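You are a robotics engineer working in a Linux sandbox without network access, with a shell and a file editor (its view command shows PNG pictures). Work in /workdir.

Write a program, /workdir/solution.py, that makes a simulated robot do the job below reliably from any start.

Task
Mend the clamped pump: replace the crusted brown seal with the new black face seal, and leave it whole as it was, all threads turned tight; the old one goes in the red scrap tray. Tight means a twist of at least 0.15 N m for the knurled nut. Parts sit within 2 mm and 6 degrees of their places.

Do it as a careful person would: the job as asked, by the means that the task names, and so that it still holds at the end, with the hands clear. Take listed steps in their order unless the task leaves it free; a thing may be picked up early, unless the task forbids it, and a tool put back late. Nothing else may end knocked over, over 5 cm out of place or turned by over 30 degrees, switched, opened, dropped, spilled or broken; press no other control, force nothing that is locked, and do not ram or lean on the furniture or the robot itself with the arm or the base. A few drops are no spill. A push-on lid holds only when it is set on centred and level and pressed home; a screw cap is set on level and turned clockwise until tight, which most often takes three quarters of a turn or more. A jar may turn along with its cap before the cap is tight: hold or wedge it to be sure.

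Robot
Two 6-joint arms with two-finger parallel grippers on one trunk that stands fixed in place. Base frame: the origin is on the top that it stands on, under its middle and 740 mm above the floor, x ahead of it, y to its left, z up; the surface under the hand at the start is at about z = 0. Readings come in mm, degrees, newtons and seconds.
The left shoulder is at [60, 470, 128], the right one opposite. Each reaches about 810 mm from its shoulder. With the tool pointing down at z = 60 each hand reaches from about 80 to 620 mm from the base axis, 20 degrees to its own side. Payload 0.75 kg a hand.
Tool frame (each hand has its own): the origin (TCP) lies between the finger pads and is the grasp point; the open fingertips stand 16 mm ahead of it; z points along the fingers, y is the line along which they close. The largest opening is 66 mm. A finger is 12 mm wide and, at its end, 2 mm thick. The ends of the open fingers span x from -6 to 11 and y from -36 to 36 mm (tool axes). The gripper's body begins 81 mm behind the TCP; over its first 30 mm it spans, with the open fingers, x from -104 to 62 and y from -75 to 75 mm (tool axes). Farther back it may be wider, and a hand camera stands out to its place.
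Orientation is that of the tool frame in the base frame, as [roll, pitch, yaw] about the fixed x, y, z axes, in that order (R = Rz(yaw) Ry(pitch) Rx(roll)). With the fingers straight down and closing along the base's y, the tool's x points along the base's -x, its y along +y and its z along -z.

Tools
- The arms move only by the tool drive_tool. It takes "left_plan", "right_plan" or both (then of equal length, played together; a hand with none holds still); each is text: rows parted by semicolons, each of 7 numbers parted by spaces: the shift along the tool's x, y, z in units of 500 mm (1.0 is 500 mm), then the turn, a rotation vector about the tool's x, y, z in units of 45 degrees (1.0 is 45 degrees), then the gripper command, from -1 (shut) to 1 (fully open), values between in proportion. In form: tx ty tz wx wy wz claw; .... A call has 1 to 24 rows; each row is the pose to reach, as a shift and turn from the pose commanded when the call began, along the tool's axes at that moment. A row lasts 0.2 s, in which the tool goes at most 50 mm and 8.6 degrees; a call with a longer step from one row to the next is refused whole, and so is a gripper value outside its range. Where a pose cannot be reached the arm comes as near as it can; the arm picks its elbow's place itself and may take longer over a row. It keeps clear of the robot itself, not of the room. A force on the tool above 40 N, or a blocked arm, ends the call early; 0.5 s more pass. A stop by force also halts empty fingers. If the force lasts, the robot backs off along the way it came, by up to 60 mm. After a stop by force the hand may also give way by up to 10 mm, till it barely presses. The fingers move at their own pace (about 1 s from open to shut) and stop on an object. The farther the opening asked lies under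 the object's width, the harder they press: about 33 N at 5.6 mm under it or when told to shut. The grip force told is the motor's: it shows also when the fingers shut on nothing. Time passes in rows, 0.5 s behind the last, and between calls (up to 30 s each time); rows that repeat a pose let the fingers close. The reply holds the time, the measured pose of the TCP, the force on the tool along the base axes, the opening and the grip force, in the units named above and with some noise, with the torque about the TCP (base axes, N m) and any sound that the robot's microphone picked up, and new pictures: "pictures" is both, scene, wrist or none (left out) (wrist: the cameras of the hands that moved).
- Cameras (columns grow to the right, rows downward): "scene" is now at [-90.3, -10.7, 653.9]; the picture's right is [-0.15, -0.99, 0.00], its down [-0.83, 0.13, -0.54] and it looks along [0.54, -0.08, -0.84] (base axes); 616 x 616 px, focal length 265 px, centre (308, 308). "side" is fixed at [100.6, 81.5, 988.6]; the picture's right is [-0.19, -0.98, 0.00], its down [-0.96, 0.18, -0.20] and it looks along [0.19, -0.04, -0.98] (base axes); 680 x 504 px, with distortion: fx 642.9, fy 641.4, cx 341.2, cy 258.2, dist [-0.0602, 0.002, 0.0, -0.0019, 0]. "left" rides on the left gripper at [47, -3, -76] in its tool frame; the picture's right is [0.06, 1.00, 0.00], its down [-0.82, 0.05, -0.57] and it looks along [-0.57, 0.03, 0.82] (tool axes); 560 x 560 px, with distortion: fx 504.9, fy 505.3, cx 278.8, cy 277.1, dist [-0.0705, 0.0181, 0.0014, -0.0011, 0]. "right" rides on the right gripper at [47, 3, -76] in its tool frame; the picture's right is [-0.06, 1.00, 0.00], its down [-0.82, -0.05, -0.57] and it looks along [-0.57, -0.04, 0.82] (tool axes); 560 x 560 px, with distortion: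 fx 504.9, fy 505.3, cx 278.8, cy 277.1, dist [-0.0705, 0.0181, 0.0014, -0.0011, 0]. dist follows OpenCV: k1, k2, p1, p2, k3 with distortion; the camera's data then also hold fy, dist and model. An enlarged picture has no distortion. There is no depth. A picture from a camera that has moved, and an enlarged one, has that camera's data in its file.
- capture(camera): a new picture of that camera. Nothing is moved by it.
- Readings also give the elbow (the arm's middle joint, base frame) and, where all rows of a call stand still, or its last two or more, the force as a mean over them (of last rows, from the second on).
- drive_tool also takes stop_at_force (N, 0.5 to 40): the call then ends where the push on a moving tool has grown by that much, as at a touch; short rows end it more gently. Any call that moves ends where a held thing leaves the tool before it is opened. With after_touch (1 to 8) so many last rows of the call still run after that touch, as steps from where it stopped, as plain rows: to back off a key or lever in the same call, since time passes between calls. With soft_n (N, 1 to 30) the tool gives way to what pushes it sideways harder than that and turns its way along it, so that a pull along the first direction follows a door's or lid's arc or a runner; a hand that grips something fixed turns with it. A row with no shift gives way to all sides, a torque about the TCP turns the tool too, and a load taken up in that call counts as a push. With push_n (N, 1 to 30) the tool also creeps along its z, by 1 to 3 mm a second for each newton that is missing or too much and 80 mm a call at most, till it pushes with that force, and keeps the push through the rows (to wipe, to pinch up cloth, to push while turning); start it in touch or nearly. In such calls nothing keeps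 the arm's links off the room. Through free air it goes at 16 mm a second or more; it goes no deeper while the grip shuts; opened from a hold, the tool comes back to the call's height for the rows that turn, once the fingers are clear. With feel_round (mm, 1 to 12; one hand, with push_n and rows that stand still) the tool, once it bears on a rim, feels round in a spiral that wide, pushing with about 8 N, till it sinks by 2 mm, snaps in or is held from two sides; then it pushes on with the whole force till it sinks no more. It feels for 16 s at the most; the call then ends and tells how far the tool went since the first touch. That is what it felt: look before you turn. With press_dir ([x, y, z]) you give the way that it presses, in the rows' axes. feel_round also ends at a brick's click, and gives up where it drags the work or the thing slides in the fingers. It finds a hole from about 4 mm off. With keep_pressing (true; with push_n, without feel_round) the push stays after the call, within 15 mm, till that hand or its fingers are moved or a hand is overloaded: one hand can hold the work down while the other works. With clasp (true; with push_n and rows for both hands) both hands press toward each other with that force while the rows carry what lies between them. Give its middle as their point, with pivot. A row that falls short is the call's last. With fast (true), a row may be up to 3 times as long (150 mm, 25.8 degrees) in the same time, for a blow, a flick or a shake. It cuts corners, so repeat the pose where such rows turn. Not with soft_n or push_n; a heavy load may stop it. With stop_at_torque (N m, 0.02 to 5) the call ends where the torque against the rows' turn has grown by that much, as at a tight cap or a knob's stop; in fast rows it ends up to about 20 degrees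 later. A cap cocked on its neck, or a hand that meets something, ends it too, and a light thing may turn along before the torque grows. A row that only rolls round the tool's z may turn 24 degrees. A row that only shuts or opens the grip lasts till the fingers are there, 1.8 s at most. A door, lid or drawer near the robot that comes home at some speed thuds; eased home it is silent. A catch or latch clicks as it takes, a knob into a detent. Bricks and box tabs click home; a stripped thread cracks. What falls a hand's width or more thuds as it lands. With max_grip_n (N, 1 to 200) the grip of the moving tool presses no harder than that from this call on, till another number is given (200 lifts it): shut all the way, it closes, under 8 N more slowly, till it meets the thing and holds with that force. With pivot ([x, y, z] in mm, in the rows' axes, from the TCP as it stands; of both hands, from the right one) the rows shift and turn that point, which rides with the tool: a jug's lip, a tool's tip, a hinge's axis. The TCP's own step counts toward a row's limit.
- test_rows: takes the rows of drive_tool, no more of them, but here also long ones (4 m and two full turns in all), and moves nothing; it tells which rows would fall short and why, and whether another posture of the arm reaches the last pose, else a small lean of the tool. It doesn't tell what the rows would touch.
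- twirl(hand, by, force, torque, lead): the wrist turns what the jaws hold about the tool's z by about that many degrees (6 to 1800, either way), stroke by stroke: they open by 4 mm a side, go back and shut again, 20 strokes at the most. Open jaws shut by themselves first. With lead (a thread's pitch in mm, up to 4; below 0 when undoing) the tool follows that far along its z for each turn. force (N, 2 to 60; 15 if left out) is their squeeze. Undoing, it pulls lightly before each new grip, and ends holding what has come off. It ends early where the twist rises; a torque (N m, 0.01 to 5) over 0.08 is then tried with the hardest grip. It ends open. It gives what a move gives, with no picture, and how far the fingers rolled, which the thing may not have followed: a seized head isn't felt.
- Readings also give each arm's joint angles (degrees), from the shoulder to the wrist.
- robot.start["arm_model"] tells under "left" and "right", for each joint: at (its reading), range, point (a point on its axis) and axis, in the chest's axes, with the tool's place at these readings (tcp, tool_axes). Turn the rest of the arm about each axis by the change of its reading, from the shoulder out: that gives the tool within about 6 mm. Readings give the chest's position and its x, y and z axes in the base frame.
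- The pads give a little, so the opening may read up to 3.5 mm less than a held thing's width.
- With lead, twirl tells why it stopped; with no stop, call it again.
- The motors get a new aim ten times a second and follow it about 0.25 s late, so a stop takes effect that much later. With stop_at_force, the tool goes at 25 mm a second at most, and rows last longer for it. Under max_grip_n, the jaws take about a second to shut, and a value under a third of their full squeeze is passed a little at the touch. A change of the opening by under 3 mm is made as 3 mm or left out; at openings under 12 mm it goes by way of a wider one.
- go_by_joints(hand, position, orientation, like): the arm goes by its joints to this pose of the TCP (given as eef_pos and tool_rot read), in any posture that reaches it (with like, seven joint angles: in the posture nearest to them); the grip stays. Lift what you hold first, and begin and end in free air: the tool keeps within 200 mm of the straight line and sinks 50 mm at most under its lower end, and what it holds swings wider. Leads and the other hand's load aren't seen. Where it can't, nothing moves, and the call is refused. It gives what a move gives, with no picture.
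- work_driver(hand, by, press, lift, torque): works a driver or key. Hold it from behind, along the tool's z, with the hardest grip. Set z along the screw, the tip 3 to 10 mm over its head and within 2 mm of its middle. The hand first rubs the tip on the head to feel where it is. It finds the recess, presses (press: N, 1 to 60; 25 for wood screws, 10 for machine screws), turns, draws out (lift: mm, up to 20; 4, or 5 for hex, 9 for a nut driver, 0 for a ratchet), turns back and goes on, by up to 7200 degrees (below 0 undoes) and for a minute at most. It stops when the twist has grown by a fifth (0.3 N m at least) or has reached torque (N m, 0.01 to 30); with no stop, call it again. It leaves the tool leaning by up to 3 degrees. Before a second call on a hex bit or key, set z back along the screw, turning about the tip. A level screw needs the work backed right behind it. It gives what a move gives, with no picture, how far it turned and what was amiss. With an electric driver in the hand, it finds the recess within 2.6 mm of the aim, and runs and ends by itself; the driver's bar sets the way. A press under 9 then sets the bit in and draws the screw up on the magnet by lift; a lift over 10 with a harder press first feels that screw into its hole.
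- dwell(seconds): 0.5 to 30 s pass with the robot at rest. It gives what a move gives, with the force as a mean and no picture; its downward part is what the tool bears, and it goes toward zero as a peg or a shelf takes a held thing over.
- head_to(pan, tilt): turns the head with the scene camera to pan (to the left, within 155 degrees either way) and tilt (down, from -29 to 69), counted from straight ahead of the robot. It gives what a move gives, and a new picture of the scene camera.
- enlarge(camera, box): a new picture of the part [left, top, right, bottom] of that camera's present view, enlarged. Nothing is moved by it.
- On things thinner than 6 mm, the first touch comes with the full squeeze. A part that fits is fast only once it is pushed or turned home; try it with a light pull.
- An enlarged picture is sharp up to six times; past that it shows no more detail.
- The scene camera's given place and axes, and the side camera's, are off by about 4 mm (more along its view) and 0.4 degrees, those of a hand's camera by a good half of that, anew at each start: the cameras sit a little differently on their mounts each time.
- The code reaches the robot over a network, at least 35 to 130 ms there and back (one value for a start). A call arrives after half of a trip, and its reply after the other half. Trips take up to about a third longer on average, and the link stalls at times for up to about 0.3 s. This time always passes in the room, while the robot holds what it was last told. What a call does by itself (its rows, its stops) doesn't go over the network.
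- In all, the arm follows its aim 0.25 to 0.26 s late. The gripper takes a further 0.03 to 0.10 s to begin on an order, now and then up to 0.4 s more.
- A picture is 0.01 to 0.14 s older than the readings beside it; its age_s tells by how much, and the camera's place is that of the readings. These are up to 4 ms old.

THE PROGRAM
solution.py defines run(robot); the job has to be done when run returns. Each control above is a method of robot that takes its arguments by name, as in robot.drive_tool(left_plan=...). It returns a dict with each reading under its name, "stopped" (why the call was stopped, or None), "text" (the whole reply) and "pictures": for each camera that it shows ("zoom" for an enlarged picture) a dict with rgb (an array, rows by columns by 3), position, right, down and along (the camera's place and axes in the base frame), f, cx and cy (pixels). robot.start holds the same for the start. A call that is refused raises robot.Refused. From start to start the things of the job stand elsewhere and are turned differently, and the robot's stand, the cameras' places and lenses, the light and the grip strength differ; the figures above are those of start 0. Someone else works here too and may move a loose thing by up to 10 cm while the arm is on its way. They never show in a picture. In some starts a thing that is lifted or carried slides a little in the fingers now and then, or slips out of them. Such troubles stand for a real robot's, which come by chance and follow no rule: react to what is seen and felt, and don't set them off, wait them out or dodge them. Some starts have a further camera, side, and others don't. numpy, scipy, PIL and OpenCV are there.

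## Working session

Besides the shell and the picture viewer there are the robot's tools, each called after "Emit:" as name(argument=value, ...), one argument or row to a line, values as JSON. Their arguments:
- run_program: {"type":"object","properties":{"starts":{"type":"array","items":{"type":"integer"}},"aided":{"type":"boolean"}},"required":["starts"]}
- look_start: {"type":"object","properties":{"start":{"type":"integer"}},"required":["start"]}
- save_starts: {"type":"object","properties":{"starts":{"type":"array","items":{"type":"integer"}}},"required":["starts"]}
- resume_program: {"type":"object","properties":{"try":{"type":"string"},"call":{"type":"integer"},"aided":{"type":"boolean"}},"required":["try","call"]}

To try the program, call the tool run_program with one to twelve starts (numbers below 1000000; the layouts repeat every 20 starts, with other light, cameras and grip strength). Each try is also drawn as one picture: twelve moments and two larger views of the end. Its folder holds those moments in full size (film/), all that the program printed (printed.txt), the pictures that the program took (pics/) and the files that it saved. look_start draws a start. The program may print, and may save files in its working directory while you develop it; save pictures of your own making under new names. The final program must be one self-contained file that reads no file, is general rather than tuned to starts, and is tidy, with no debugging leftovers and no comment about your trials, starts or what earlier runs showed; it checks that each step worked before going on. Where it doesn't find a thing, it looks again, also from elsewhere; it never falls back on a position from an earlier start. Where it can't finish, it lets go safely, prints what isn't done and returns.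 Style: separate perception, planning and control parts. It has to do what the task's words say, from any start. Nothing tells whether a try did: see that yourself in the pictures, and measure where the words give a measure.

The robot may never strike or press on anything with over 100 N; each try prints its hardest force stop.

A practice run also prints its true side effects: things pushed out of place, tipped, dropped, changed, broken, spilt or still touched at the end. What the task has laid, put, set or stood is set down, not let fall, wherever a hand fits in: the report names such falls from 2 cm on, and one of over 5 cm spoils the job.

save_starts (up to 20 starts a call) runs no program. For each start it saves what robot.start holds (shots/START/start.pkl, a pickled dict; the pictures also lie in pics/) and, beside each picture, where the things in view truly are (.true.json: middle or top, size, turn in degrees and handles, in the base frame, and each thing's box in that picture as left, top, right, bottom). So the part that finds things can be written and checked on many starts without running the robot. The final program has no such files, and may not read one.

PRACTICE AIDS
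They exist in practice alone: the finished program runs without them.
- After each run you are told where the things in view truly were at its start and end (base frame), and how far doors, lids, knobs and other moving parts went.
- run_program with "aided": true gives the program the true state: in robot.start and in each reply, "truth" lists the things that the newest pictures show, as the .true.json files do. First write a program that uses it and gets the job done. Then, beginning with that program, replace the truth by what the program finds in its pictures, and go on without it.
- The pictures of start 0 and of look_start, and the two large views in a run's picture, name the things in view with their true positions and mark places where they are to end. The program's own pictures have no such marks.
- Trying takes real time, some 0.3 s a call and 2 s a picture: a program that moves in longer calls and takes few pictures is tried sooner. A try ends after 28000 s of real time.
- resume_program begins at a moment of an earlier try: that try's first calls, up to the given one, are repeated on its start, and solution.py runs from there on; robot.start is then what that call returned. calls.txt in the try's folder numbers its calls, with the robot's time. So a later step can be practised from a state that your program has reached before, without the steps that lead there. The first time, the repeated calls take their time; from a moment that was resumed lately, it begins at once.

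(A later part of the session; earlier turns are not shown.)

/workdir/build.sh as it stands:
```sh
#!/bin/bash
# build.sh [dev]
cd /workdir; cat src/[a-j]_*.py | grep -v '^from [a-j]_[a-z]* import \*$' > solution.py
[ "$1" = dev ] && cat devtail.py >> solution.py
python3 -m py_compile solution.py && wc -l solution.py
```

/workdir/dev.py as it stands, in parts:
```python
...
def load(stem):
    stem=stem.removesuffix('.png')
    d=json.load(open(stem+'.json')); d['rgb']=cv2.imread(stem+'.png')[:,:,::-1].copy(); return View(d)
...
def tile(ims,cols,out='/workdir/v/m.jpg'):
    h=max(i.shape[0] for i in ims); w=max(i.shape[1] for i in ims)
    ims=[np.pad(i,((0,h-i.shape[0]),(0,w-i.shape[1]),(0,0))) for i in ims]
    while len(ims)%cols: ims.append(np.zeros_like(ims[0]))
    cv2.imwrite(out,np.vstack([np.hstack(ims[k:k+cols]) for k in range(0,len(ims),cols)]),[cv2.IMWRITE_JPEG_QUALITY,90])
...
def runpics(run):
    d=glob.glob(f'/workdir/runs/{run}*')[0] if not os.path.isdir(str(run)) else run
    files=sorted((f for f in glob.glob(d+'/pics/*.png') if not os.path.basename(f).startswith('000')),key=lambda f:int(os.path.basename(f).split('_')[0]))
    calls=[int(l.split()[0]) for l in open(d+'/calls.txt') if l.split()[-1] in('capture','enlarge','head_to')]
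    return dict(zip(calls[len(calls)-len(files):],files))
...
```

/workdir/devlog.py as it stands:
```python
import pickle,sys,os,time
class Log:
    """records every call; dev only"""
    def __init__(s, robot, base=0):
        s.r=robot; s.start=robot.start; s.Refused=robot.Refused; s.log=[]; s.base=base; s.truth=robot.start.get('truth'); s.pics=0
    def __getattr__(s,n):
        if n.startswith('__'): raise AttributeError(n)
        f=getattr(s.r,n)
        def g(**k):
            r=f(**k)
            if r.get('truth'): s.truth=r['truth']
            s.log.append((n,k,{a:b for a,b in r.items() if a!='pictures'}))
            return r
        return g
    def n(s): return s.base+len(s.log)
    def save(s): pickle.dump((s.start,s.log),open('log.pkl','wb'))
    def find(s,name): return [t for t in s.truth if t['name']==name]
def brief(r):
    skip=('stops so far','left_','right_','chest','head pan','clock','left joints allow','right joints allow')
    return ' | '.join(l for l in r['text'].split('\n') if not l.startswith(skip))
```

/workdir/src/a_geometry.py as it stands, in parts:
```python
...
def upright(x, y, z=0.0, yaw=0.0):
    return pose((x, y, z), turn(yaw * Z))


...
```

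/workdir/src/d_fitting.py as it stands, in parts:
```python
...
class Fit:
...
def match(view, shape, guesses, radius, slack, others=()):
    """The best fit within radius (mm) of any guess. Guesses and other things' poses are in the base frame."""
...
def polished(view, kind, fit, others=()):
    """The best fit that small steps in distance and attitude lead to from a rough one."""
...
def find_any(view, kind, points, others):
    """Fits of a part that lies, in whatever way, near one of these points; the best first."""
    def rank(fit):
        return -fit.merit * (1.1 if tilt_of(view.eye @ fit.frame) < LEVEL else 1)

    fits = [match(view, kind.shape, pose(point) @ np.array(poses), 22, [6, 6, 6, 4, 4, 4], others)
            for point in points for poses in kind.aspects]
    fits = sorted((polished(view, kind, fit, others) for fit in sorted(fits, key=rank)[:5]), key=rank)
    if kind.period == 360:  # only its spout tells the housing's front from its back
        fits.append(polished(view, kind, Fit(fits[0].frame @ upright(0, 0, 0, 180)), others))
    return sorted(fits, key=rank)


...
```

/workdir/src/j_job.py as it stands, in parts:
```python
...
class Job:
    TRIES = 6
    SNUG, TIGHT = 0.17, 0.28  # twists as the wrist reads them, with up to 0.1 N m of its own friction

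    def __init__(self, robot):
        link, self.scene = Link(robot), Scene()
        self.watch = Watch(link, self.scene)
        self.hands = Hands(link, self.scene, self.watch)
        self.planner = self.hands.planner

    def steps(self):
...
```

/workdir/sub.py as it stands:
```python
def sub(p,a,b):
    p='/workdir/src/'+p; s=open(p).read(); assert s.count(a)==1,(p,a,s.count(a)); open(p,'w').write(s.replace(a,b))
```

View /workdir/v/m.jpg

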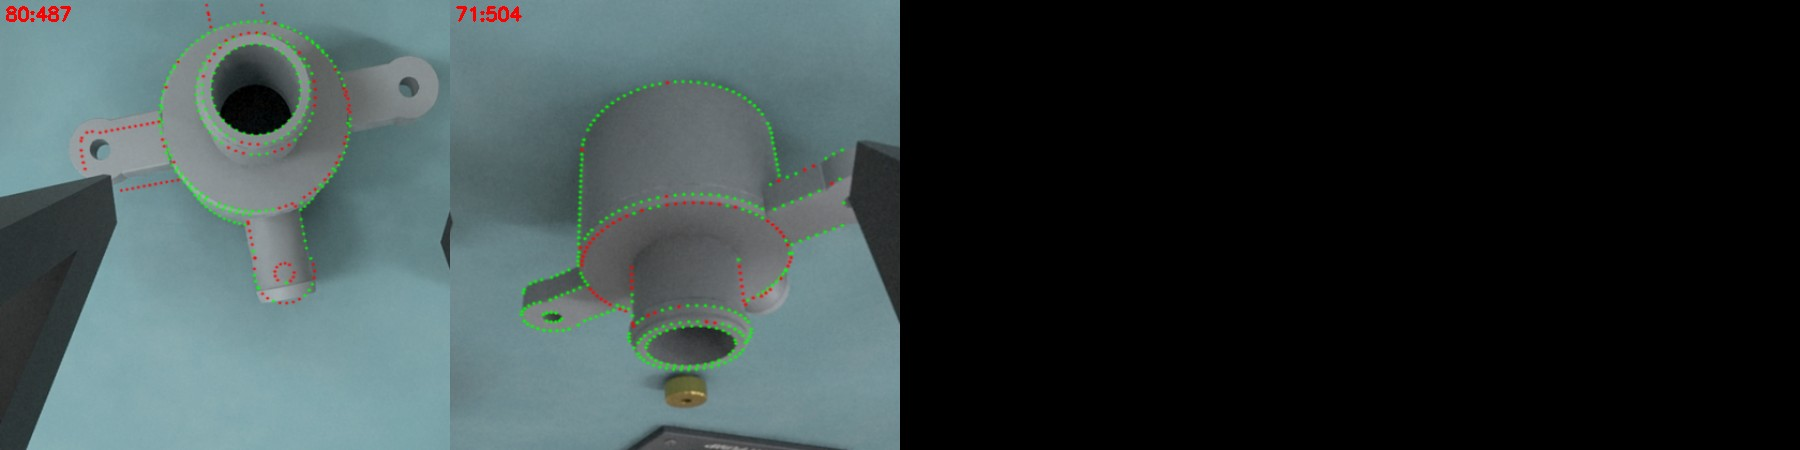

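```bash
cd /workdir && python3 - <<'E'
from sub import sub
sub('d_fitting.py','''    if kind.period == 360:  # only its spout tells the housing's front from its back
        fits.append(polished(view, kind, Fit(fits[0].frame @ upright(0, 0, 0, 180)), others))
    return sorted(fits, key=rank)
''','''    spins = [view.eye @ fits[0].frame @ upright(0, 0, 0, spin) for spin in range(0, kind.period or 1, 4)]
    return sorted(fits + [match(view, kind.shape, spins, 3, [3] * 6, others)], key=rank)
''')
E
python3 t14.py 463 504 487| sed 's/np.True_/T/g; s/np.False_/F/g; s/np.float64//g'; ./build.sh
```

```text
good 027_start71 504 housing (True, (0.8), 275, 0.73, T, 0, 0, 3, -120, 150.0) 28.3
good 027_start77 463 nut (True, (0.95), 122, 0.95, T, 0, 0, 1, 0, -140.0) 3.1
good 027_start80 487 housing (True, (0.85), 346, 0.83, T, 0, 0, 17, 30, -60.0) 27.6
good 027_start81 463 housing (True, (0.9), 400, 0.9, T, 0, 0, 3, -16, -106.0) 30.0
4 22.25
2072 solution.py
```

Emit:
run_program(
  starts=[100,101,102,103,104,105,106,107,108,109,110,111],
)

```text
start 100: the program ran to its end; ended at 1253 s after 747 calls; force stops 0; side effects: none; picture: runs/028_start100/film.png
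truly, at the start (base frame, mm): black face seal middle [314.0, 114.0, 6.0], turned -96.0 degrees; pump housing middle [322.0, 0.0, 105.0], turned -90.0 degrees; pump impeller middle [335.0, 0.0, 96.0], turned -90.0 degrees; knurled nut middle [335.0, 46.0, 118.0], turned -90.0 degrees; knurled nut middle [335.0, -46.0, 118.0], turned -90.0 degrees; scrap top [297.0, -130.0, 4.0], turned 158.0 degrees; red scrap tray middle [297.0, -130.0, 14.0], turned 158.0 degrees; leaflet middle [580.0, 52.0, 133.0], turned -100.0 degrees
truly, at the end (base frame, mm): black face seal middle [335.0, 0.0, 80.0], turned -43.0 degrees; pump housing middle [322.0, 0.0, 105.0], turned -90.0 degrees; pump impeller middle [335.0, 0.0, 96.0], turned -90.0 degrees; knurled nut middle [335.0, 46.0, 118.0], turned -141.0 degrees; knurled nut middle [335.0, -46.0, 118.0], turned 171.0 degrees; crusted brown seal middle [296.0, -126.0, 10.0], turned -84.0 degrees; scrap top [297.0, -130.0, 4.0], turned 158.0 degrees; red scrap tray middle [297.0, -130.0, 14.0], turned 158.0 degrees
  the left arm stopped: stopped in row 10 (left hand): the held thing left the tool; the commanded pose is now the measured one
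The pump is mended.

start 101: the program ran to its end; ended at 1081 s after 650 calls; force stops 0; side effects: none; picture: runs/028_start101/film.png
truly, at the start (base frame, mm): black face seal middle [212.0, 105.0, 6.0], turned -4.0 degrees; pump housing middle [322.0, -50.0, 105.0], turned -90.0 degrees; pump impeller middle [335.0, -50.0, 96.0], turned -90.0 degrees; knurled nut middle [335.0, -4.0, 118.0], turned -90.0 degrees; knurled nut middle [335.0, -96.0, 118.0], turned -90.0 degrees; scrap top [275.0, -330.0, 4.0], turned -90.0 degrees; red scrap tray middle [275.0, -330.0, 14.0], turned -90.0 degrees; leaflet middle [643.0, -59.0, 133.0], turned -98.0 degrees
truly, at the end (base frame, mm): black face seal middle [335.0, -50.0, 80.0], turned 1.0 degrees; pump housing middle [322.0, -50.0, 105.0], turned -90.0 degrees; pump impeller middle [335.0, -50.0, 96.0], turned -90.0 degrees; knurled nut middle [335.0, -4.0, 118.0], turned -164.0 degrees; knurled nut middle [335.0, -96.0, 118.0], turned 161.0 degrees; crusted brown seal middle [275.0, -332.0, 10.0], turned -166.0 degrees; scrap top [275.0, -330.0, 4.0], turned -90.0 degrees; red scrap tray middle [275.0, -330.0, 14.0], turned -90.0 degrees
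The pump is mended.

start 102: the program ran to its end; ended at 1097 s after 689 calls; force stops 0; side effects: none; picture: runs/028_start102/film.png
truly, at the start (base frame, mm): black face seal middle [341.0, 260.0, 6.0], turned -65.0 degrees; pump housing middle [272.0, 100.0, 105.0], turned -90.0 degrees; pump impeller middle [285.0, 100.0, 96.0], turned -90.0 degrees; knurled nut middle [285.0, 146.0, 118.0], turned -90.0 degrees; knurled nut middle [285.0, 54.0, 118.0], turned -90.0 degrees; scrap top [225.0, -180.0, 4.0], turned -90.0 degrees; parts bin middle [575.0, -460.0, 63.0], turned -93.0 degrees; leaflet middle [536.0, -13.0, 133.0], turned -106.0 degrees; red scrap tray middle [225.0, -180.0, 14.0], turned -90.0 degrees
truly, at the end (base frame, mm): black face seal middle [285.0, 100.0, 80.0], turned -93.0 degrees; pump housing middle [272.0, 100.0, 105.0], turned -90.0 degrees; pump impeller middle [285.0, 100.0, 96.0], turned -90.0 degrees; knurled nut middle [285.0, 146.0, 118.0], turned -150.0 degrees; knurled nut middle [285.0, 54.0, 118.0], turned -150.0 degrees; crusted brown seal middle [228.0, -176.0, 10.0], turned -73.0 degrees; scrap top [229.0, -179.0, 4.0], turned -90.0 degrees; red scrap tray middle [229.0, -179.0, 14.0], turned -90.0 degrees; parts bin middle [575.0, -460.0, 63.0], turned -93.0 degrees
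  the left arm stopped: stopped in row 5 (left hand): the held thing left the tool; the commanded pose is now the measured one
The pump is mended.

start 103: the program ran to its end; ended at 1008 s after 624 calls; force stops 0; side effects: none; picture: runs/028_start103/film.png
truly, at the start (base frame, mm): black face seal middle [119.0, 171.0, 6.0], turned 10.0 degrees; pump housing middle [322.0, 150.0, 105.0], turned -90.0 degrees; pump impeller middle [335.0, 150.0, 96.0], turned -90.0 degrees; knurled nut middle [335.0, 196.0, 118.0], turned -90.0 degrees; knurled nut middle [335.0, 104.0, 118.0], turned -90.0 degrees; scrap top [275.0, -130.0, 4.0], turned -90.0 degrees; parts bin middle [625.0, -410.0, 63.0], turned -93.0 degrees
truly, at the end (base frame, mm): black face seal middle [335.0, 150.0, 80.0], turned 37.0 degrees; pump housing middle [322.0, 150.0, 105.0], turned -90.0 degrees; pump impeller middle [335.0, 150.0, 96.0], turned -90.0 degrees; knurled nut middle [335.0, 196.0, 118.0], turned -130.0 degrees; knurled nut middle [335.0, 104.0, 118.0], turned -124.0 degrees; crusted brown seal middle [272.0, -135.0, 10.0], turned -105.0 degrees; scrap top [275.0, -131.0, 4.0], turned -90.0 degrees; red scrap tray middle [275.0, -131.0, 14.0], turned -90.0 degrees; parts bin middle [625.0, -410.0, 63.0], turned -93.0 degrees
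The pump is mended.

start 104: the program ran to its end; ended at 1194 s after 718 calls; force stops 0; side effects: none; picture: runs/028_start104/film.png
truly, at the start (base frame, mm): black face seal middle [323.0, 94.0, 6.0], turned -141.0 degrees; pump housing middle [272.0, -50.0, 105.0], turned -90.0 degrees; pump impeller middle [285.0, -50.0, 96.0], turned -90.0 degrees; knurled nut middle [285.0, -4.0, 118.0], turned -90.0 degrees; knurled nut middle [285.0, -96.0, 118.0], turned -90.0 degrees; scrap top [225.0, -330.0, 4.0], turned -90.0 degrees; red scrap tray middle [225.0, -330.0, 14.0], turned -90.0 degrees; leaflet middle [536.0, -167.0, 133.0], turned -94.0 degrees; hose clip middle [575.0, 510.0, 6.0], turned -20.0 degrees
truly, at the end (base frame, mm): black face seal middle [285.0, -50.0, 80.0], turned -161.0 degrees; pump housing middle [272.0, -51.0, 105.0], turned -90.0 degrees; pump impeller middle [285.0, -50.0, 96.0], turned -90.0 degrees; knurled nut middle [285.0, -4.0, 118.0], turned -153.0 degrees; knurled nut middle [285.0, -96.0, 118.0], turned 139.0 degrees; crusted brown seal middle [223.0, -326.0, 10.0], turned -119.0 degrees; scrap top [225.0, -330.0, 4.0], turned -90.0 degrees; red scrap tray middle [225.0, -330.0, 14.0], turned -90.0 degrees; leaflet middle [536.0, -167.0, 133.0], turned -94.0 degrees; hose clip middle [575.0, 510.0, 6.0], turned -20.0 degrees; pipe elbow middle [615.0, 370.0, 24.0], turned -60.0 degrees
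The pump is mended.

start 105: the program ran to its end; ended at 1083 s after 667 calls; force stops 0; side effects: none; picture: runs/028_start105/film.png
truly, at the start (base frame, mm): black face seal middle [234.0, 144.0, 6.0], turned 35.0 degrees; pump housing middle [172.0, 0.0, 105.0], turned -90.0 degrees; pump impeller middle [185.0, 0.0, 96.0], turned -90.0 degrees; knurled nut middle [185.0, 46.0, 118.0], turned -90.0 degrees; knurled nut middle [185.0, -46.0, 118.0], turned -90.0 degrees; scrap top [125.0, -280.0, 4.0], turned -90.0 degrees; leaflet middle [393.0, -76.0, 133.0], turned -86.0 degrees; red scrap tray middle [125.0, -280.0, 14.0], turned -90.0 degrees
truly, at the end (base frame, mm): black face seal middle [185.0, 0.0, 80.0], turned 111.0 degrees; pump housing middle [172.0, -1.0, 105.0], turned -90.0 degrees; pump impeller middle [185.0, 0.0, 96.0], turned -90.0 degrees; knurled nut middle [185.0, 46.0, 118.0], turned 176.0 degrees; knurled nut middle [185.0, -46.0, 118.0], turned 153.0 degrees; crusted brown seal middle [124.0, -279.0, 10.0], turned -90.0 degrees; scrap top [125.0, -280.0, 4.0], turned -90.0 degrees; red scrap tray middle [125.0, -280.0, 14.0], turned -90.0 degrees; pipe elbow middle [515.0, 420.0, 24.0], turned -60.0 degrees; parts bin middle [475.0, -560.0, 63.0], turned -93.0 degrees; leaflet middle [393.0, -76.0, 133.0], turned -86.0 degrees; hose clip middle [475.0, 560.0, 6.0], turned -20.0 degrees
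The pump is mended.

start 106: the program ran to its end; ended at 1100 s after 664 calls; force stops 0; side effects: none; picture: runs/028_start106/film.png
truly, at the start (base frame, mm): black face seal middle [118.0, 156.0, 6.0], turned 140.0 degrees; pump housing middle [222.0, 50.0, 105.0], turned -90.0 degrees; pump impeller middle [235.0, 50.0, 96.0], turned -90.0 degrees; knurled nut middle [235.0, 96.0, 118.0], turned -90.0 degrees; knurled nut middle [235.0, 4.0, 118.0], turned -90.0 degrees; scrap top [175.0, -230.0, 4.0], turned -90.0 degrees; leaflet middle [483.0, 3.0, 133.0], turned -104.0 degrees; red scrap tray middle [175.0, -230.0, 14.0], turned -90.0 degrees
truly, at the end (base frame, mm): black face seal middle [235.0, 50.0, 80.0], turned 154.0 degrees; pump housing middle [222.0, 50.0, 105.0], turned -90.0 degrees; pump impeller middle [235.0, 50.0, 96.0], turned -90.0 degrees; knurled nut middle [235.0, 96.0, 118.0], turned 177.0 degrees; knurled nut middle [235.0, 4.0, 118.0], turned 154.0 degrees; crusted brown seal middle [178.0, -227.0, 10.0], turned -106.0 degrees; scrap top [177.0, -231.0, 4.0], turned -90.0 degrees; red scrap tray middle [177.0, -231.0, 14.0], turned -90.0 degrees; parts bin middle [525.0, -510.0, 63.0], turned -93.0 degrees; pipe elbow middle [565.0, 470.0, 24.0], turned -60.0 degrees; hose clip middle [525.0, 610.0, 6.0], turned -20.0 degrees
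The pump is mended.

start 107: the program ran to its end; ended at 1154 s after 729 calls; force stops 0; side effects: none; picture: runs/028_start107/film.png
truly, at the start (base frame, mm): black face seal middle [148.0, -68.0, 6.0], turned -89.0 degrees; pump housing middle [222.0, 0.0, 105.0], turned -90.0 degrees; pump impeller middle [235.0, 0.0, 96.0], turned -90.0 degrees; knurled nut middle [235.0, 46.0, 118.0], turned -90.0 degrees; knurled nut middle [235.0, -46.0, 118.0], turned -90.0 degrees; scrap top [175.0, -280.0, 4.0], turned -90.0 degrees; leaflet middle [462.0, 97.0, 133.0], turned -79.0 degrees; red scrap tray middle [175.0, -280.0, 14.0], turned -90.0 degrees
truly, at the end (base frame, mm): black face seal middle [235.0, 0.0, 80.0], turned -85.0 degrees; pump housing middle [222.0, 0.0, 105.0], turned -90.0 degrees; pump impeller middle [235.0, 0.0, 96.0], turned -90.0 degrees; knurled nut middle [235.0, 46.0, 118.0], turned 178.0 degrees; knurled nut middle [235.0, -46.0, 118.0], turned 140.0 degrees; crusted brown seal middle [178.0, -282.0, 10.0], turned -90.0 degrees; scrap top [175.0, -280.0, 4.0], turned -90.0 degrees; red scrap tray middle [175.0, -280.0, 14.0], turned -90.0 degrees; leaflet middle [462.0, 97.0, 133.0], turned -79.0 degrees; parts bin middle [525.0, -560.0, 63.0], turned -93.0 degrees; pipe elbow middle [565.0, 420.0, 24.0], turned -60.0 degrees; hose clip middle [525.0, 560.0, 6.0], turned -20.0 degrees
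The pump is mended.

start 108: the program ran to its end; ended at 1019 s after 632 calls; force stops 0; side effects: none; picture: runs/028_start108/film.png
truly, at the start (base frame, mm): black face seal middle [353.0, 274.0, 6.0], turned -19.0 degrees; pump housing middle [272.0, 150.0, 105.0], turned -90.0 degrees; pump impeller middle [285.0, 150.0, 96.0], turned -90.0 degrees; knurled nut middle [285.0, 196.0, 118.0], turned -90.0 degrees; knurled nut middle [285.0, 104.0, 118.0], turned -90.0 degrees; scrap top [225.0, -130.0, 4.0], turned -90.0 degrees; pipe elbow middle [615.0, 570.0, 24.0], turned -60.0 degrees; parts bin middle [575.0, -410.0, 63.0], turned -93.0 degrees; hose clip middle [575.0, 710.0, 6.0], turned -20.0 degrees
truly, at the end (base frame, mm): black face seal middle [285.0, 150.0, 80.0], turned -139.0 degrees; pump housing middle [271.0, 150.0, 105.0], turned -90.0 degrees; pump impeller middle [285.0, 150.0, 96.0], turned -90.0 degrees; knurled nut middle [285.0, 196.0, 118.0], turned -106.0 degrees; knurled nut middle [285.0, 104.0, 118.0], turned -174.0 degrees; crusted brown seal middle [222.0, -132.0, 10.0], turned -104.0 degrees; scrap top [225.0, -130.0, 4.0], turned -90.0 degrees; red scrap tray middle [225.0, -130.0, 14.0], turned -90.0 degrees; parts bin middle [575.0, -410.0, 63.0], turned -93.0 degrees
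  the left arm stopped: stopped in row 6 (left hand): the held thing left the tool; the commanded pose is now the measured one
The pump is mended.

start 109: the program ran to its end; ended at 1032 s after 631 calls; force stops 0; side effects: none; picture: runs/028_start109/film.png
truly, at the start (base frame, mm): black face seal middle [113.0, 192.0, 6.0], turned 92.0 degrees; pump housing middle [322.0, 150.0, 105.0], turned -90.0 degrees; pump impeller middle [335.0, 150.0, 96.0], turned -90.0 degrees; knurled nut middle [335.0, 196.0, 118.0], turned -90.0 degrees; knurled nut middle [335.0, 104.0, 118.0], turned -90.0 degrees; scrap top [275.0, -130.0, 4.0], turned -90.0 degrees; leaflet middle [572.0, 215.0, 133.0], turned -94.0 degrees; parts bin middle [625.0, -410.0, 63.0], turned -93.0 degrees
truly, at the end (base frame, mm): black face seal middle [335.0, 150.0, 80.0], turned 115.0 degrees; pump housing middle [322.0, 150.0, 105.0], turned -90.0 degrees; knurled nut middle [335.0, 196.0, 118.0], turned -165.0 degrees; knurled nut middle [335.0, 104.0, 118.0], turned 77.0 degrees; crusted brown seal middle [276.0, -133.0, 10.0], turned -106.0 degrees; scrap top [275.0, -130.0, 4.0], turned -90.0 degrees; red scrap tray middle [275.0, -130.0, 14.0], turned -90.0 degrees; leaflet middle [572.0, 215.0, 133.0], turned -94.0 degrees
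  the left arm stopped: stopped in row 6 (left hand): the held thing left the tool; the commanded pose is now the measured one
The pump is mended.

start 110: the program ran to its end; ended at 1081 s after 663 calls; force stops 0; side effects: none; picture: runs/028_start110/film.png
truly, at the start (base frame, mm): black face seal middle [82.0, 48.0, 6.0], turned -143.0 degrees; pump housing middle [172.0, 0.0, 105.0], turned -90.0 degrees; pump impeller middle [185.0, 0.0, 96.0], turned -90.0 degrees; knurled nut middle [185.0, 46.0, 118.0], turned -90.0 degrees; knurled nut middle [185.0, -46.0, 118.0], turned -90.0 degrees; scrap top [125.0, -280.0, 4.0], turned -90.0 degrees; leaflet middle [473.0, -41.0, 133.0], turned -86.0 degrees; red scrap tray middle [125.0, -280.0, 14.0], turned -90.0 degrees
truly, at the end (base frame, mm): black face seal middle [185.0, 0.0, 80.0], turned -144.0 degrees; pump housing middle [172.0, 0.0, 105.0], turned -90.0 degrees; pump impeller middle [185.0, 0.0, 96.0], turned -89.0 degrees; knurled nut middle [185.0, 46.0, 118.0], turned 176.0 degrees; knurled nut middle [185.0, -46.0, 118.0], turned 174.0 degrees; crusted brown seal middle [126.0, -278.0, 10.0], turned -90.0 degrees; scrap top [125.0, -280.0, 4.0], turned -90.0 degrees; red scrap tray middle [125.0, -280.0, 14.0], turned -90.0 degrees; pipe elbow middle [515.0, 420.0, 24.0], turned -60.0 degrees; parts bin middle [475.0, -560.0, 63.0], turned -93.0 degrees; hose clip middle [475.0, 560.0, 6.0], turned -20.0 degrees; leaflet middle [473.0, -41.0, 133.0], turned -86.0 degrees
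The pump is mended.

start 111: the program ran to its end; ended at 1082 s after 676 calls; force stops 0; side effects: none; picture: runs/028_start111/film.png
truly, at the start (base frame, mm): black face seal middle [188.0, 148.0, 6.0], turned 140.0 degrees; pump housing middle [322.0, 50.0, 105.0], turned -90.0 degrees; pump impeller middle [335.0, 50.0, 96.0], turned -90.0 degrees; knurled nut middle [335.0, 96.0, 118.0], turned -90.0 degrees; knurled nut middle [335.0, 4.0, 118.0], turned -90.0 degrees; scrap top [275.0, -230.0, 4.0], turned -90.0 degrees; red scrap tray middle [275.0, -230.0, 14.0], turned -90.0 degrees; leaflet middle [511.0, -13.0, 133.0], turned -95.0 degrees
truly, at the end (base frame, mm): black face seal middle [335.0, 50.0, 80.0], turned 143.0 degrees; pump housing middle [322.0, 50.0, 105.0], turned -90.0 degrees; pump impeller middle [335.0, 50.0, 96.0], turned -90.0 degrees; knurled nut middle [335.0, 96.0, 118.0], turned -174.0 degrees; knurled nut middle [335.0, 4.0, 118.0], turned -131.0 degrees; crusted brown seal middle [276.0, -236.0, 10.0], turned -126.0 degrees; scrap top [277.0, -233.0, 4.0], turned -90.0 degrees; red scrap tray middle [277.0, -233.0, 14.0], turned -90.0 degrees
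The pump is mended.
```

View /workdir/runs/028_start109/film.png

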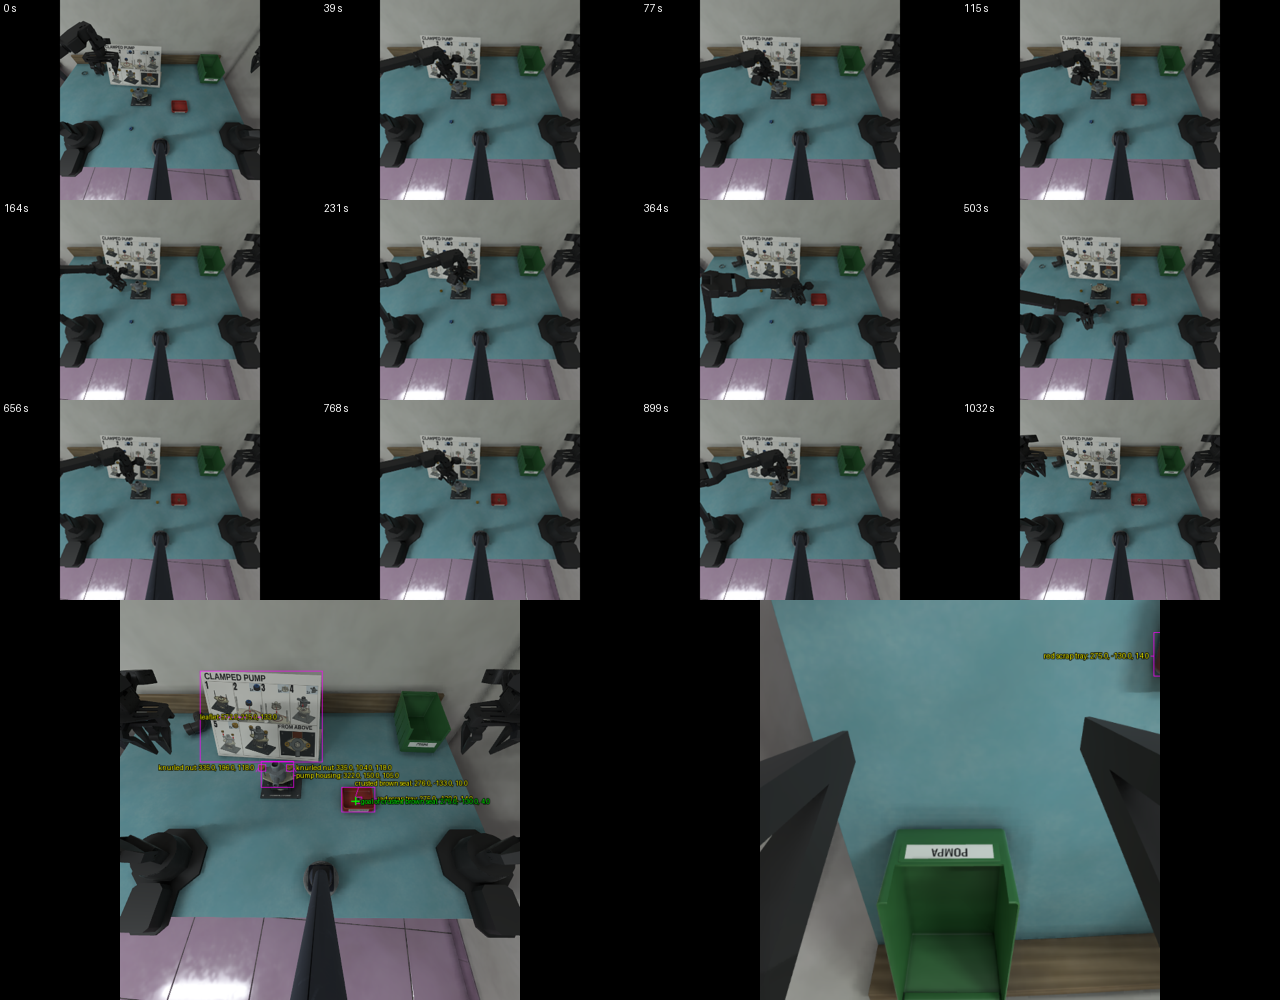

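```bash
cd /workdir; cp solution.py solution_028.py; ls runs/028_start109; head -5 runs/028_start109/calls.txt; ls runs/028_start109/pics | wc -l; du -sh runs; df -h . | tail -1
```

```text
calls.txt
film
film.png
pics
printed.txt
solution.py
1 0.8 s go_by_joints
2 1.6 s go_by_joints
3 4.4 s drive_tool
4 7.8 s drive_tool
5 8.9 s head_to
298
4.3G	runs
/dev/vda        252G  5.8G   76G   8% /
```

```bash
cd /workdir && python3 - <<'E'
from dev import *
P=runpics('028_start109'); T={int(l.split()[0]):float(l.split()[1]) for l in open('runs/028_start109/calls.txt')}
cs=[c for c in P if 500<T[c]<640 and 'zoom' not in P[c]]; print(cs); ims=[]
for c in cs[::max(1,len(cs)//15)][:15]:
    im=cv2.resize(cv2.imread(P[c]),(300,300),interpolation=cv2.INTER_AREA); cv2.putText(im,f'{c} {T[c]:.0f}s',(5,20),0,0.6,(0,0,255),2); ims.append(im)
tile(ims,5)
E
```

```text
[286, 293, 295, 297, 314, 319, 321, 325, 327, 329, 341, 346, 348, 353, 355, 357, 359, 362, 376]
```

View /workdir/v/m.jpg

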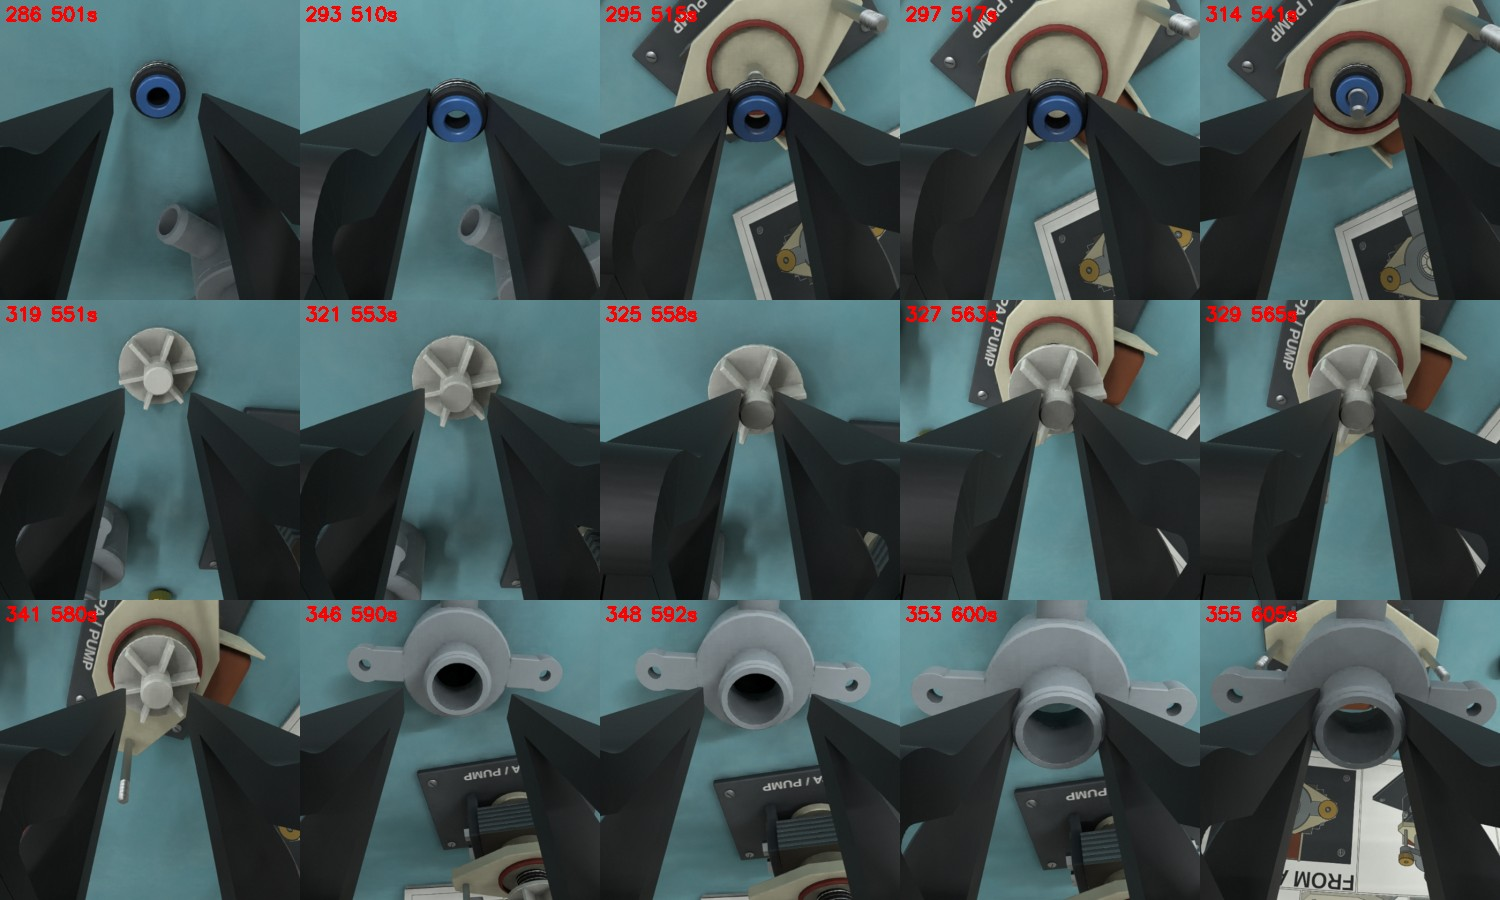

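```bash
cd /workdir && for r in 026_start60 026_start61 026_start62 026_start65 026_start69 027_start64; do echo $r; awk '/STEP/{st=$4; if(st=="make_snug"||st=="tighten") printf "\n  %s %s:", st, $5} {if((st=="make_snug"||st=="tighten") && $3=="twist") printf " %s@%s", $4, $5} END{print ""}' runs/$r/notes.txt | cut -c1-420; done
```

```text
026_start60

  make_snug []: 0.06@-135 0.02@-115 0.02@-95 0.07@-75 0.04@-55 0.05@-35 0.01@-15 0.02@5 0.03@25 0.08@45 0.06@65 0.07@85 0.06@105 0.05@125 0.05@145 0.1@-134 0.13@-115 0.21@-95
  tighten ['left: 0.05@-147 0.08@-139 0.09@-131 0.12@-123 0.07@-115 0.07@-107 0.05@-99 0.09@-91 0.08@-83 0.11@-75 0.11@-67 0.09@-59 0.12@-51 0.1@-43 0.09@-35 0.09@-27 0.17@-19 0.17@-11 0.17@-3 0.26@5 0.31@13
  tighten ['right: 0.45@-149
026_start61

  make_snug []: 0.07@-135 0.11@-115 0.09@-95 0.09@-75 0.11@-55 0.1@-35 0.11@-15 0.11@5 0.16@25 0.13@33 0.11@53 0.12@73 0.17@93
  tighten ['left: 0.39@-148
  tighten ['right: 0.08@-147 0.1@-139 0.11@-131 0.15@-123 0.17@-115 0.14@-107 0.12@-147 0.17@-139 0.13@-131 0.18@-123 0.17@-115 0.11@-107 0.11@-99 0.15@-91 0.19@-83 0.15@-75 0.18@-68 0.21@-59 0.17@-51 0.21@-43 0.17@-35 0.22@-27 0.23@-19 0.19@-12 0.14@-3 0.25@4 0.26@13 0.21@20 0.21@28 0.24@37 0.22@44 0.21@53 0.25@60 0.31@68
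026_start62

  make_snug []: 0.08@-134 0.05@-114 0.06@-95 0.07@-74 0.04@-54 0.07@-34 0.05@-14 0.04@5 0.06@26 0.07@46 0.06@66 0.08@85 0.06@106 0.07@126 0.09@146 0.09@-135 0.2@-115
  tighten ['left: 0.09@-146 0.04@-138 0.08@-130 0.04@-122 0.08@-114 0.05@-106 0.09@-98 0.0@-90 0.08@-82 0.05@-74 0.07@-66 0.05@-58 0.07@-50 0.05@-42 0.11@-34 0.06@-26 0.13@-18 0.1@-10 0.13@-2 0.14@6 0.2@14 0.18@22 0.21@29 0.24@37 0.31@45
  tighten ['right: 0.13@-147 0.04@-138 0.29@-132
026_start65

  make_snug []: 0.06@-135 0.03@-115 0.08@-95 0.05@-75 0.02@-55 0.04@-35 0.05@-15 0.08@5 0.02@25 0.06@45 0.08@65 -0.01@86 0.04@105 0.04@125 0.03@146 0.05@-134 0.07@-114 0.18@-95
  tighten ['left: 0.08@-147 0.07@-139 0.06@-131 0.06@-123 0.04@-115 0.1@-107 -0.02@-99 0.09@-91 0.1@-83 0.1@-75 0.1@-68 0.09@-60 0.11@-51 0.07@-43 0.04@-35 0.1@-27 0.08@-19 0.15@-11 0.21@-4 0.21@5 0.2@12 0.27@20 0.32@28
  tighten ['right: 0.41@-149
026_start69

  make_snug []: -0.0@-134 0.06@-114 0.02@-94 0.03@-75 0.05@-55 0.05@-35 0.02@-14 0.03@6 0.01@26 0.06@46 0.04@66 0.04@85 0.06@105 0.05@125 0.0@145 0.06@-134 0.08@-115 0.13@-95 0.18@-75
  tighten ['left: 0.05@-148 0.05@-140 0.04@-132 0.09@-124 0.07@-116 0.09@-108 0.09@-100 0.12@-91 0.11@-84 0.12@-76 0.08@-68 0.1@-60 0.14@-52 0.17@-44 0.14@-36 0.16@-28 0.2@-20 0.22@-12 0.31@-5
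  tighten ['right: 0.3@-147
027_start64

  make_snug []: 0.05@-135 0.01@-115 0.07@-95 0.07@-74 0.04@-54 0.06@-34 0.07@-14 0.04@6 0.07@26 0.04@45 0.01@65 0.06@86 0.01@106 0.08@125 0.11@145 0.15@-134 0.2@-127
  tighten ['left: 0.07@-147 0.08@-139 0.01@-131 0.03@-123 0.03@-115 0.06@-107 0.08@-99 0.1@-91 0.09@-83 0.07@-75 0.02@-67 0.09@-59 0.09@-51 0.11@-43 0.09@-35 0.1@-27 0.12@-19 0.08@-11 0.12@-3 0.17@5 0.15@13 0.18@21 0.23@28 0.29@36
  tighten ['right: 0.4@-148
```

```bash
cd /workdir && cat > t21.py <<'E'
from dev import *
for d in sorted(glob.glob('runs/026*'))+sorted(glob.glob('runs/027*'))[:6]:
    start,log=pickle.load(open(d+'/log.pkl','rb')); G={}
    for n,k,r in log:
        if n!='drive_tool': continue
        side='left' if 'left_plan' in k else 'right'
        rows=np.array([[float(x) for x in row.split()] for row in k[side+'_plan'].split(';')])
        if abs(rows[-1,5]*45)<60 or abs(rows[-1,:3]).max()>1e-4: continue
        R=Rotation.from_euler('xyz',r[side+'_tool_rot'],True).as_matrix(); tw=-R[:,2]@r[side+'_wrist_torque']
        G.setdefault((side[0],'cw' if rows[-1,5]>0 else 'ccw','held' if r[side+'_grasp_force']>5 else 'open'),[]).append(tw)
    print(d[5:],' | '.join(f'{" ".join(k)} {np.mean(v):.3f}±{np.std(v):.3f}' for k,v in sorted(G.items())))
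E
python3 t21.py
```

```text
026_start60 l ccw open -0.010±0.004 | l cw held 0.041±0.000 | l cw open -0.056±0.000 | r ccw open -0.046±0.025 | r cw open 0.030±0.000
026_start61 r ccw held 0.100±0.056 | r ccw open -0.006±0.013 | r cw open 0.003±0.018
026_start62 l ccw open -0.009±0.024 | l cw held 0.039±0.000 | l cw open 0.021±0.024
026_start63 l ccw open -0.008±0.025 | l cw held 0.029±0.000 | l cw open 0.003±0.018
026_start64 r cw open 0.013±0.024
026_start65 l ccw open -0.008±0.009 | l cw held 0.061±0.000 | l cw open -0.033±0.000 | r ccw open -0.004±0.008 | r cw open 0.026±0.000
026_start66 l ccw held 0.096±0.022 | l ccw open 0.017±0.014 | l cw open -0.007±0.028
026_start67 l ccw held 0.191±0.000 | l ccw open -0.023±0.005 | l cw open 0.014±0.000 | r ccw open -0.017±0.015 | r cw open 0.030±0.000
026_start68 l ccw held -0.006±0.000 | l ccw open -0.032±0.020 | l cw open -0.023±0.004
026_start69 l ccw open -0.005±0.019 | l cw held 0.030±0.000 | l cw open 0.001±0.011
026_start71 l cw open -0.005±0.002
026_start72 l ccw open -0.025±0.015 | l cw held 0.058±0.000 | l cw open -0.008±0.000 | r ccw open -0.018±0.016 | r cw open -0.027±0.008
027_start64 r ccw open -0.015±0.015 | r cw held 0.003±0.000 | r cw open -0.011±0.002
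027_start71 l ccw open -0.012±0.007 | l cw held 0.025±0.000 | l cw open 0.010±0.005
027_start73 l ccw held 0.350±0.000 | l ccw open -0.002±0.030 | l cw open 0.017±0.024
027_start74 l cw open 0.017±0.015
027_start75 l ccw open -0.003±0.018 | l cw held -0.008±0.000 | l cw open -0.026±0.000
027_start76 l cw open 0.019±0.000 | r cw open 0.023±0.000
```

```bash
cd /workdir && sed -i "s/if abs(rows\[-1,5\]\*45)<60 or/if abs(rows[0,5]*45)<12 or len(rows)<4 or/; s/'cw' if rows\[-1,5\]>0/'cw' if rows[0,5]>0/" t21.py && python3 t21.py | sed 's/0\././g'
```

```text
026_start60 l ccw held -.027±.013 | l ccw open -.004±.018 | l cw held .031±.012 | l cw open -.006±.025 | r ccw held -.027±.019 | r ccw open -.020±.025 | r cw held .038±.023 | r cw open -.001±.026
026_start61 r ccw held -.029±.028 | r ccw open .003±.018 | r cw held .045±.037 | r cw open .006±.019
026_start62 l ccw held -.030±.022 | l ccw open -.011±.022 | l cw held .045±.016 | l cw open .022±.022
026_start63 l ccw held -.028±.018 | l ccw open -.013±.024 | l cw held .008±.021 | l cw open .005±.021
026_start64 r ccw held -.031±.023 | r cw open .009±.025
026_start65 l ccw held -.012±.018 | l ccw open -.014±.014 | l cw held .042±.017 | l cw open .002±.032 | r ccw held -.028±.026 | r ccw open -.006±.011 | r cw held .033±.026 | r cw open .008±.026
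026_start66 l ccw held -.030±.015 | l ccw open .009±.025 | l cw held .055±.024 | l cw open .001±.021
026_start67 l ccw held -.031±.025 | l ccw open -.003±.021 | l cw held .069±.051 | l cw open .004±.018 | r ccw held -.024±.020 | r ccw open -.013±.016 | r cw held .061±.063 | r cw open .005±.019
026_start68 l ccw held -.025±.029 | l ccw open -.025±.018 | l cw held .027±.043 | l cw open -.008±.031
026_start69 l ccw held -.025±.022 | l ccw open -.001±.023 | l cw held .017±.021 | l cw open .002±.015
026_start71 l ccw held -.021±.024 | l cw open .011±.024
026_start72 l ccw held -.024±.025 | l ccw open -.012±.027 | l cw held .043±.013 | l cw open .003±.030 | r ccw held -.044±.015 | r ccw open -.018±.013 | r cw held .053±.020 | r cw open .004±.024
027_start64 r ccw held -.017±.022 | r ccw open -.010±.023 | r cw held .036±.029 | r cw open -.004±.025
027_start71 l ccw held -.029±.020 | l ccw open -.003±.019 | l cw held .034±.024 | l cw open .012±.018
027_start73 l ccw held -.033±.021 | l ccw open -.010±.024 | l cw held .095±.116 | l cw open .009±.027
027_start74 l ccw held -.009±.033 | l cw open .016±.018
027_start75 l ccw held -.022±.029 | l ccw open -.006±.025 | l cw held .029±.022 | l cw open -.000±.020
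027_start76 l ccw held -.026±.026 | l cw open .005±.025 | r ccw held -.029±.040 | r cw open .016±.009
```

```bash
cd /workdir && for f in runs/02[3-7]*/notes.txt; do awk -v f=$f '/STEP/{if(st=="tighten") o=o " [" n " steps " p2 " " p1 " " last "]"; st=$4; n=0; p2=p1=last=""} {if($3=="grip" && $5>g) g=$5; if(st=="tighten" && $3=="twist"){n++; p2=p1; p1=last; last=$4} if(st=="tighten" && $3=="TROUBLE") o=o " TROUBLE"} END{if(o) print f, g, o}' $f; done | sed 's#runs/##; s#/notes.txt##; s/0\././g'
```

```text
024_start48 33.4  [23 steps .15 .25 .31] [1 steps   .44]
025_start59 33.5  [25 steps .18 .18 .29] [1 steps   .32]
025_start70 33.6  [24 steps .28 .27 .36] [1 steps   .44]
026_start60 33.4  [21 steps .17 .26 .31] [1 steps   .45]
026_start61 33.2  [1 steps   .39] [34 steps .21 .25 .31]
026_start62 33.4  [25 steps .21 .24 .31] [3 steps .13 .04 .29]
026_start63 33.4  [27 steps .2 .26 .34] [3 steps -.04 .2 .4]
026_start65 33.9  [23 steps .2 .27 .32] [1 steps   .41]
026_start66 33.3  [2 steps  -.01 .34] [45 steps .26 .27 .29]
026_start67 33.9  [1 steps   .48] [18 steps .26 .27 .31]
026_start68 33.5  [3 steps .05 .07 .49] [13 steps .27 .22 .29]
026_start69 33.5  [19 steps .2 .22 .31] [1 steps   .3]
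026_start72 33.4  [22 steps .19 .26 .32] [3 steps .14 -.01 .32]
027_start64 33.5  [24 steps .18 .23 .29] [1 steps   .4]
027_start71 33.9  [23 steps .22 .27 .36] [1 steps   .44]
027_start73 33.6  [1 steps   .3] [35 steps .26 .27 .3]
027_start75 33.4  [22 steps .21 .26 .34] [1 steps   .45]
027_start78 33.4  [23 steps .2 .26 .39] [2 steps  .06 .35]
027_start80 33.5  [25 steps .23 .25 .3] [2 steps  .13 .5]
027_start81 33.7  [23 steps .23 .22 .3] [3 steps .02 .24 .41]
027_start82 33.5  [25 steps .25 .26 .35] [4 steps .12 -.01 .32]
```

```bash
cd /workdir && python3 - <<'E'
from sub import sub
sub('j_job.py','SNUG, TIGHT = 0.17, 0.28  # twists as the wrist reads them, with up to 0.1 N m of its own friction','SNUG, TIGHT = 0.17, 0.30  # N m as the wrist reads them, with room for its noise and for friction')
E
cp inject.py devextra.py; ./build.sh dev
```

```text
2136 solution.py
```

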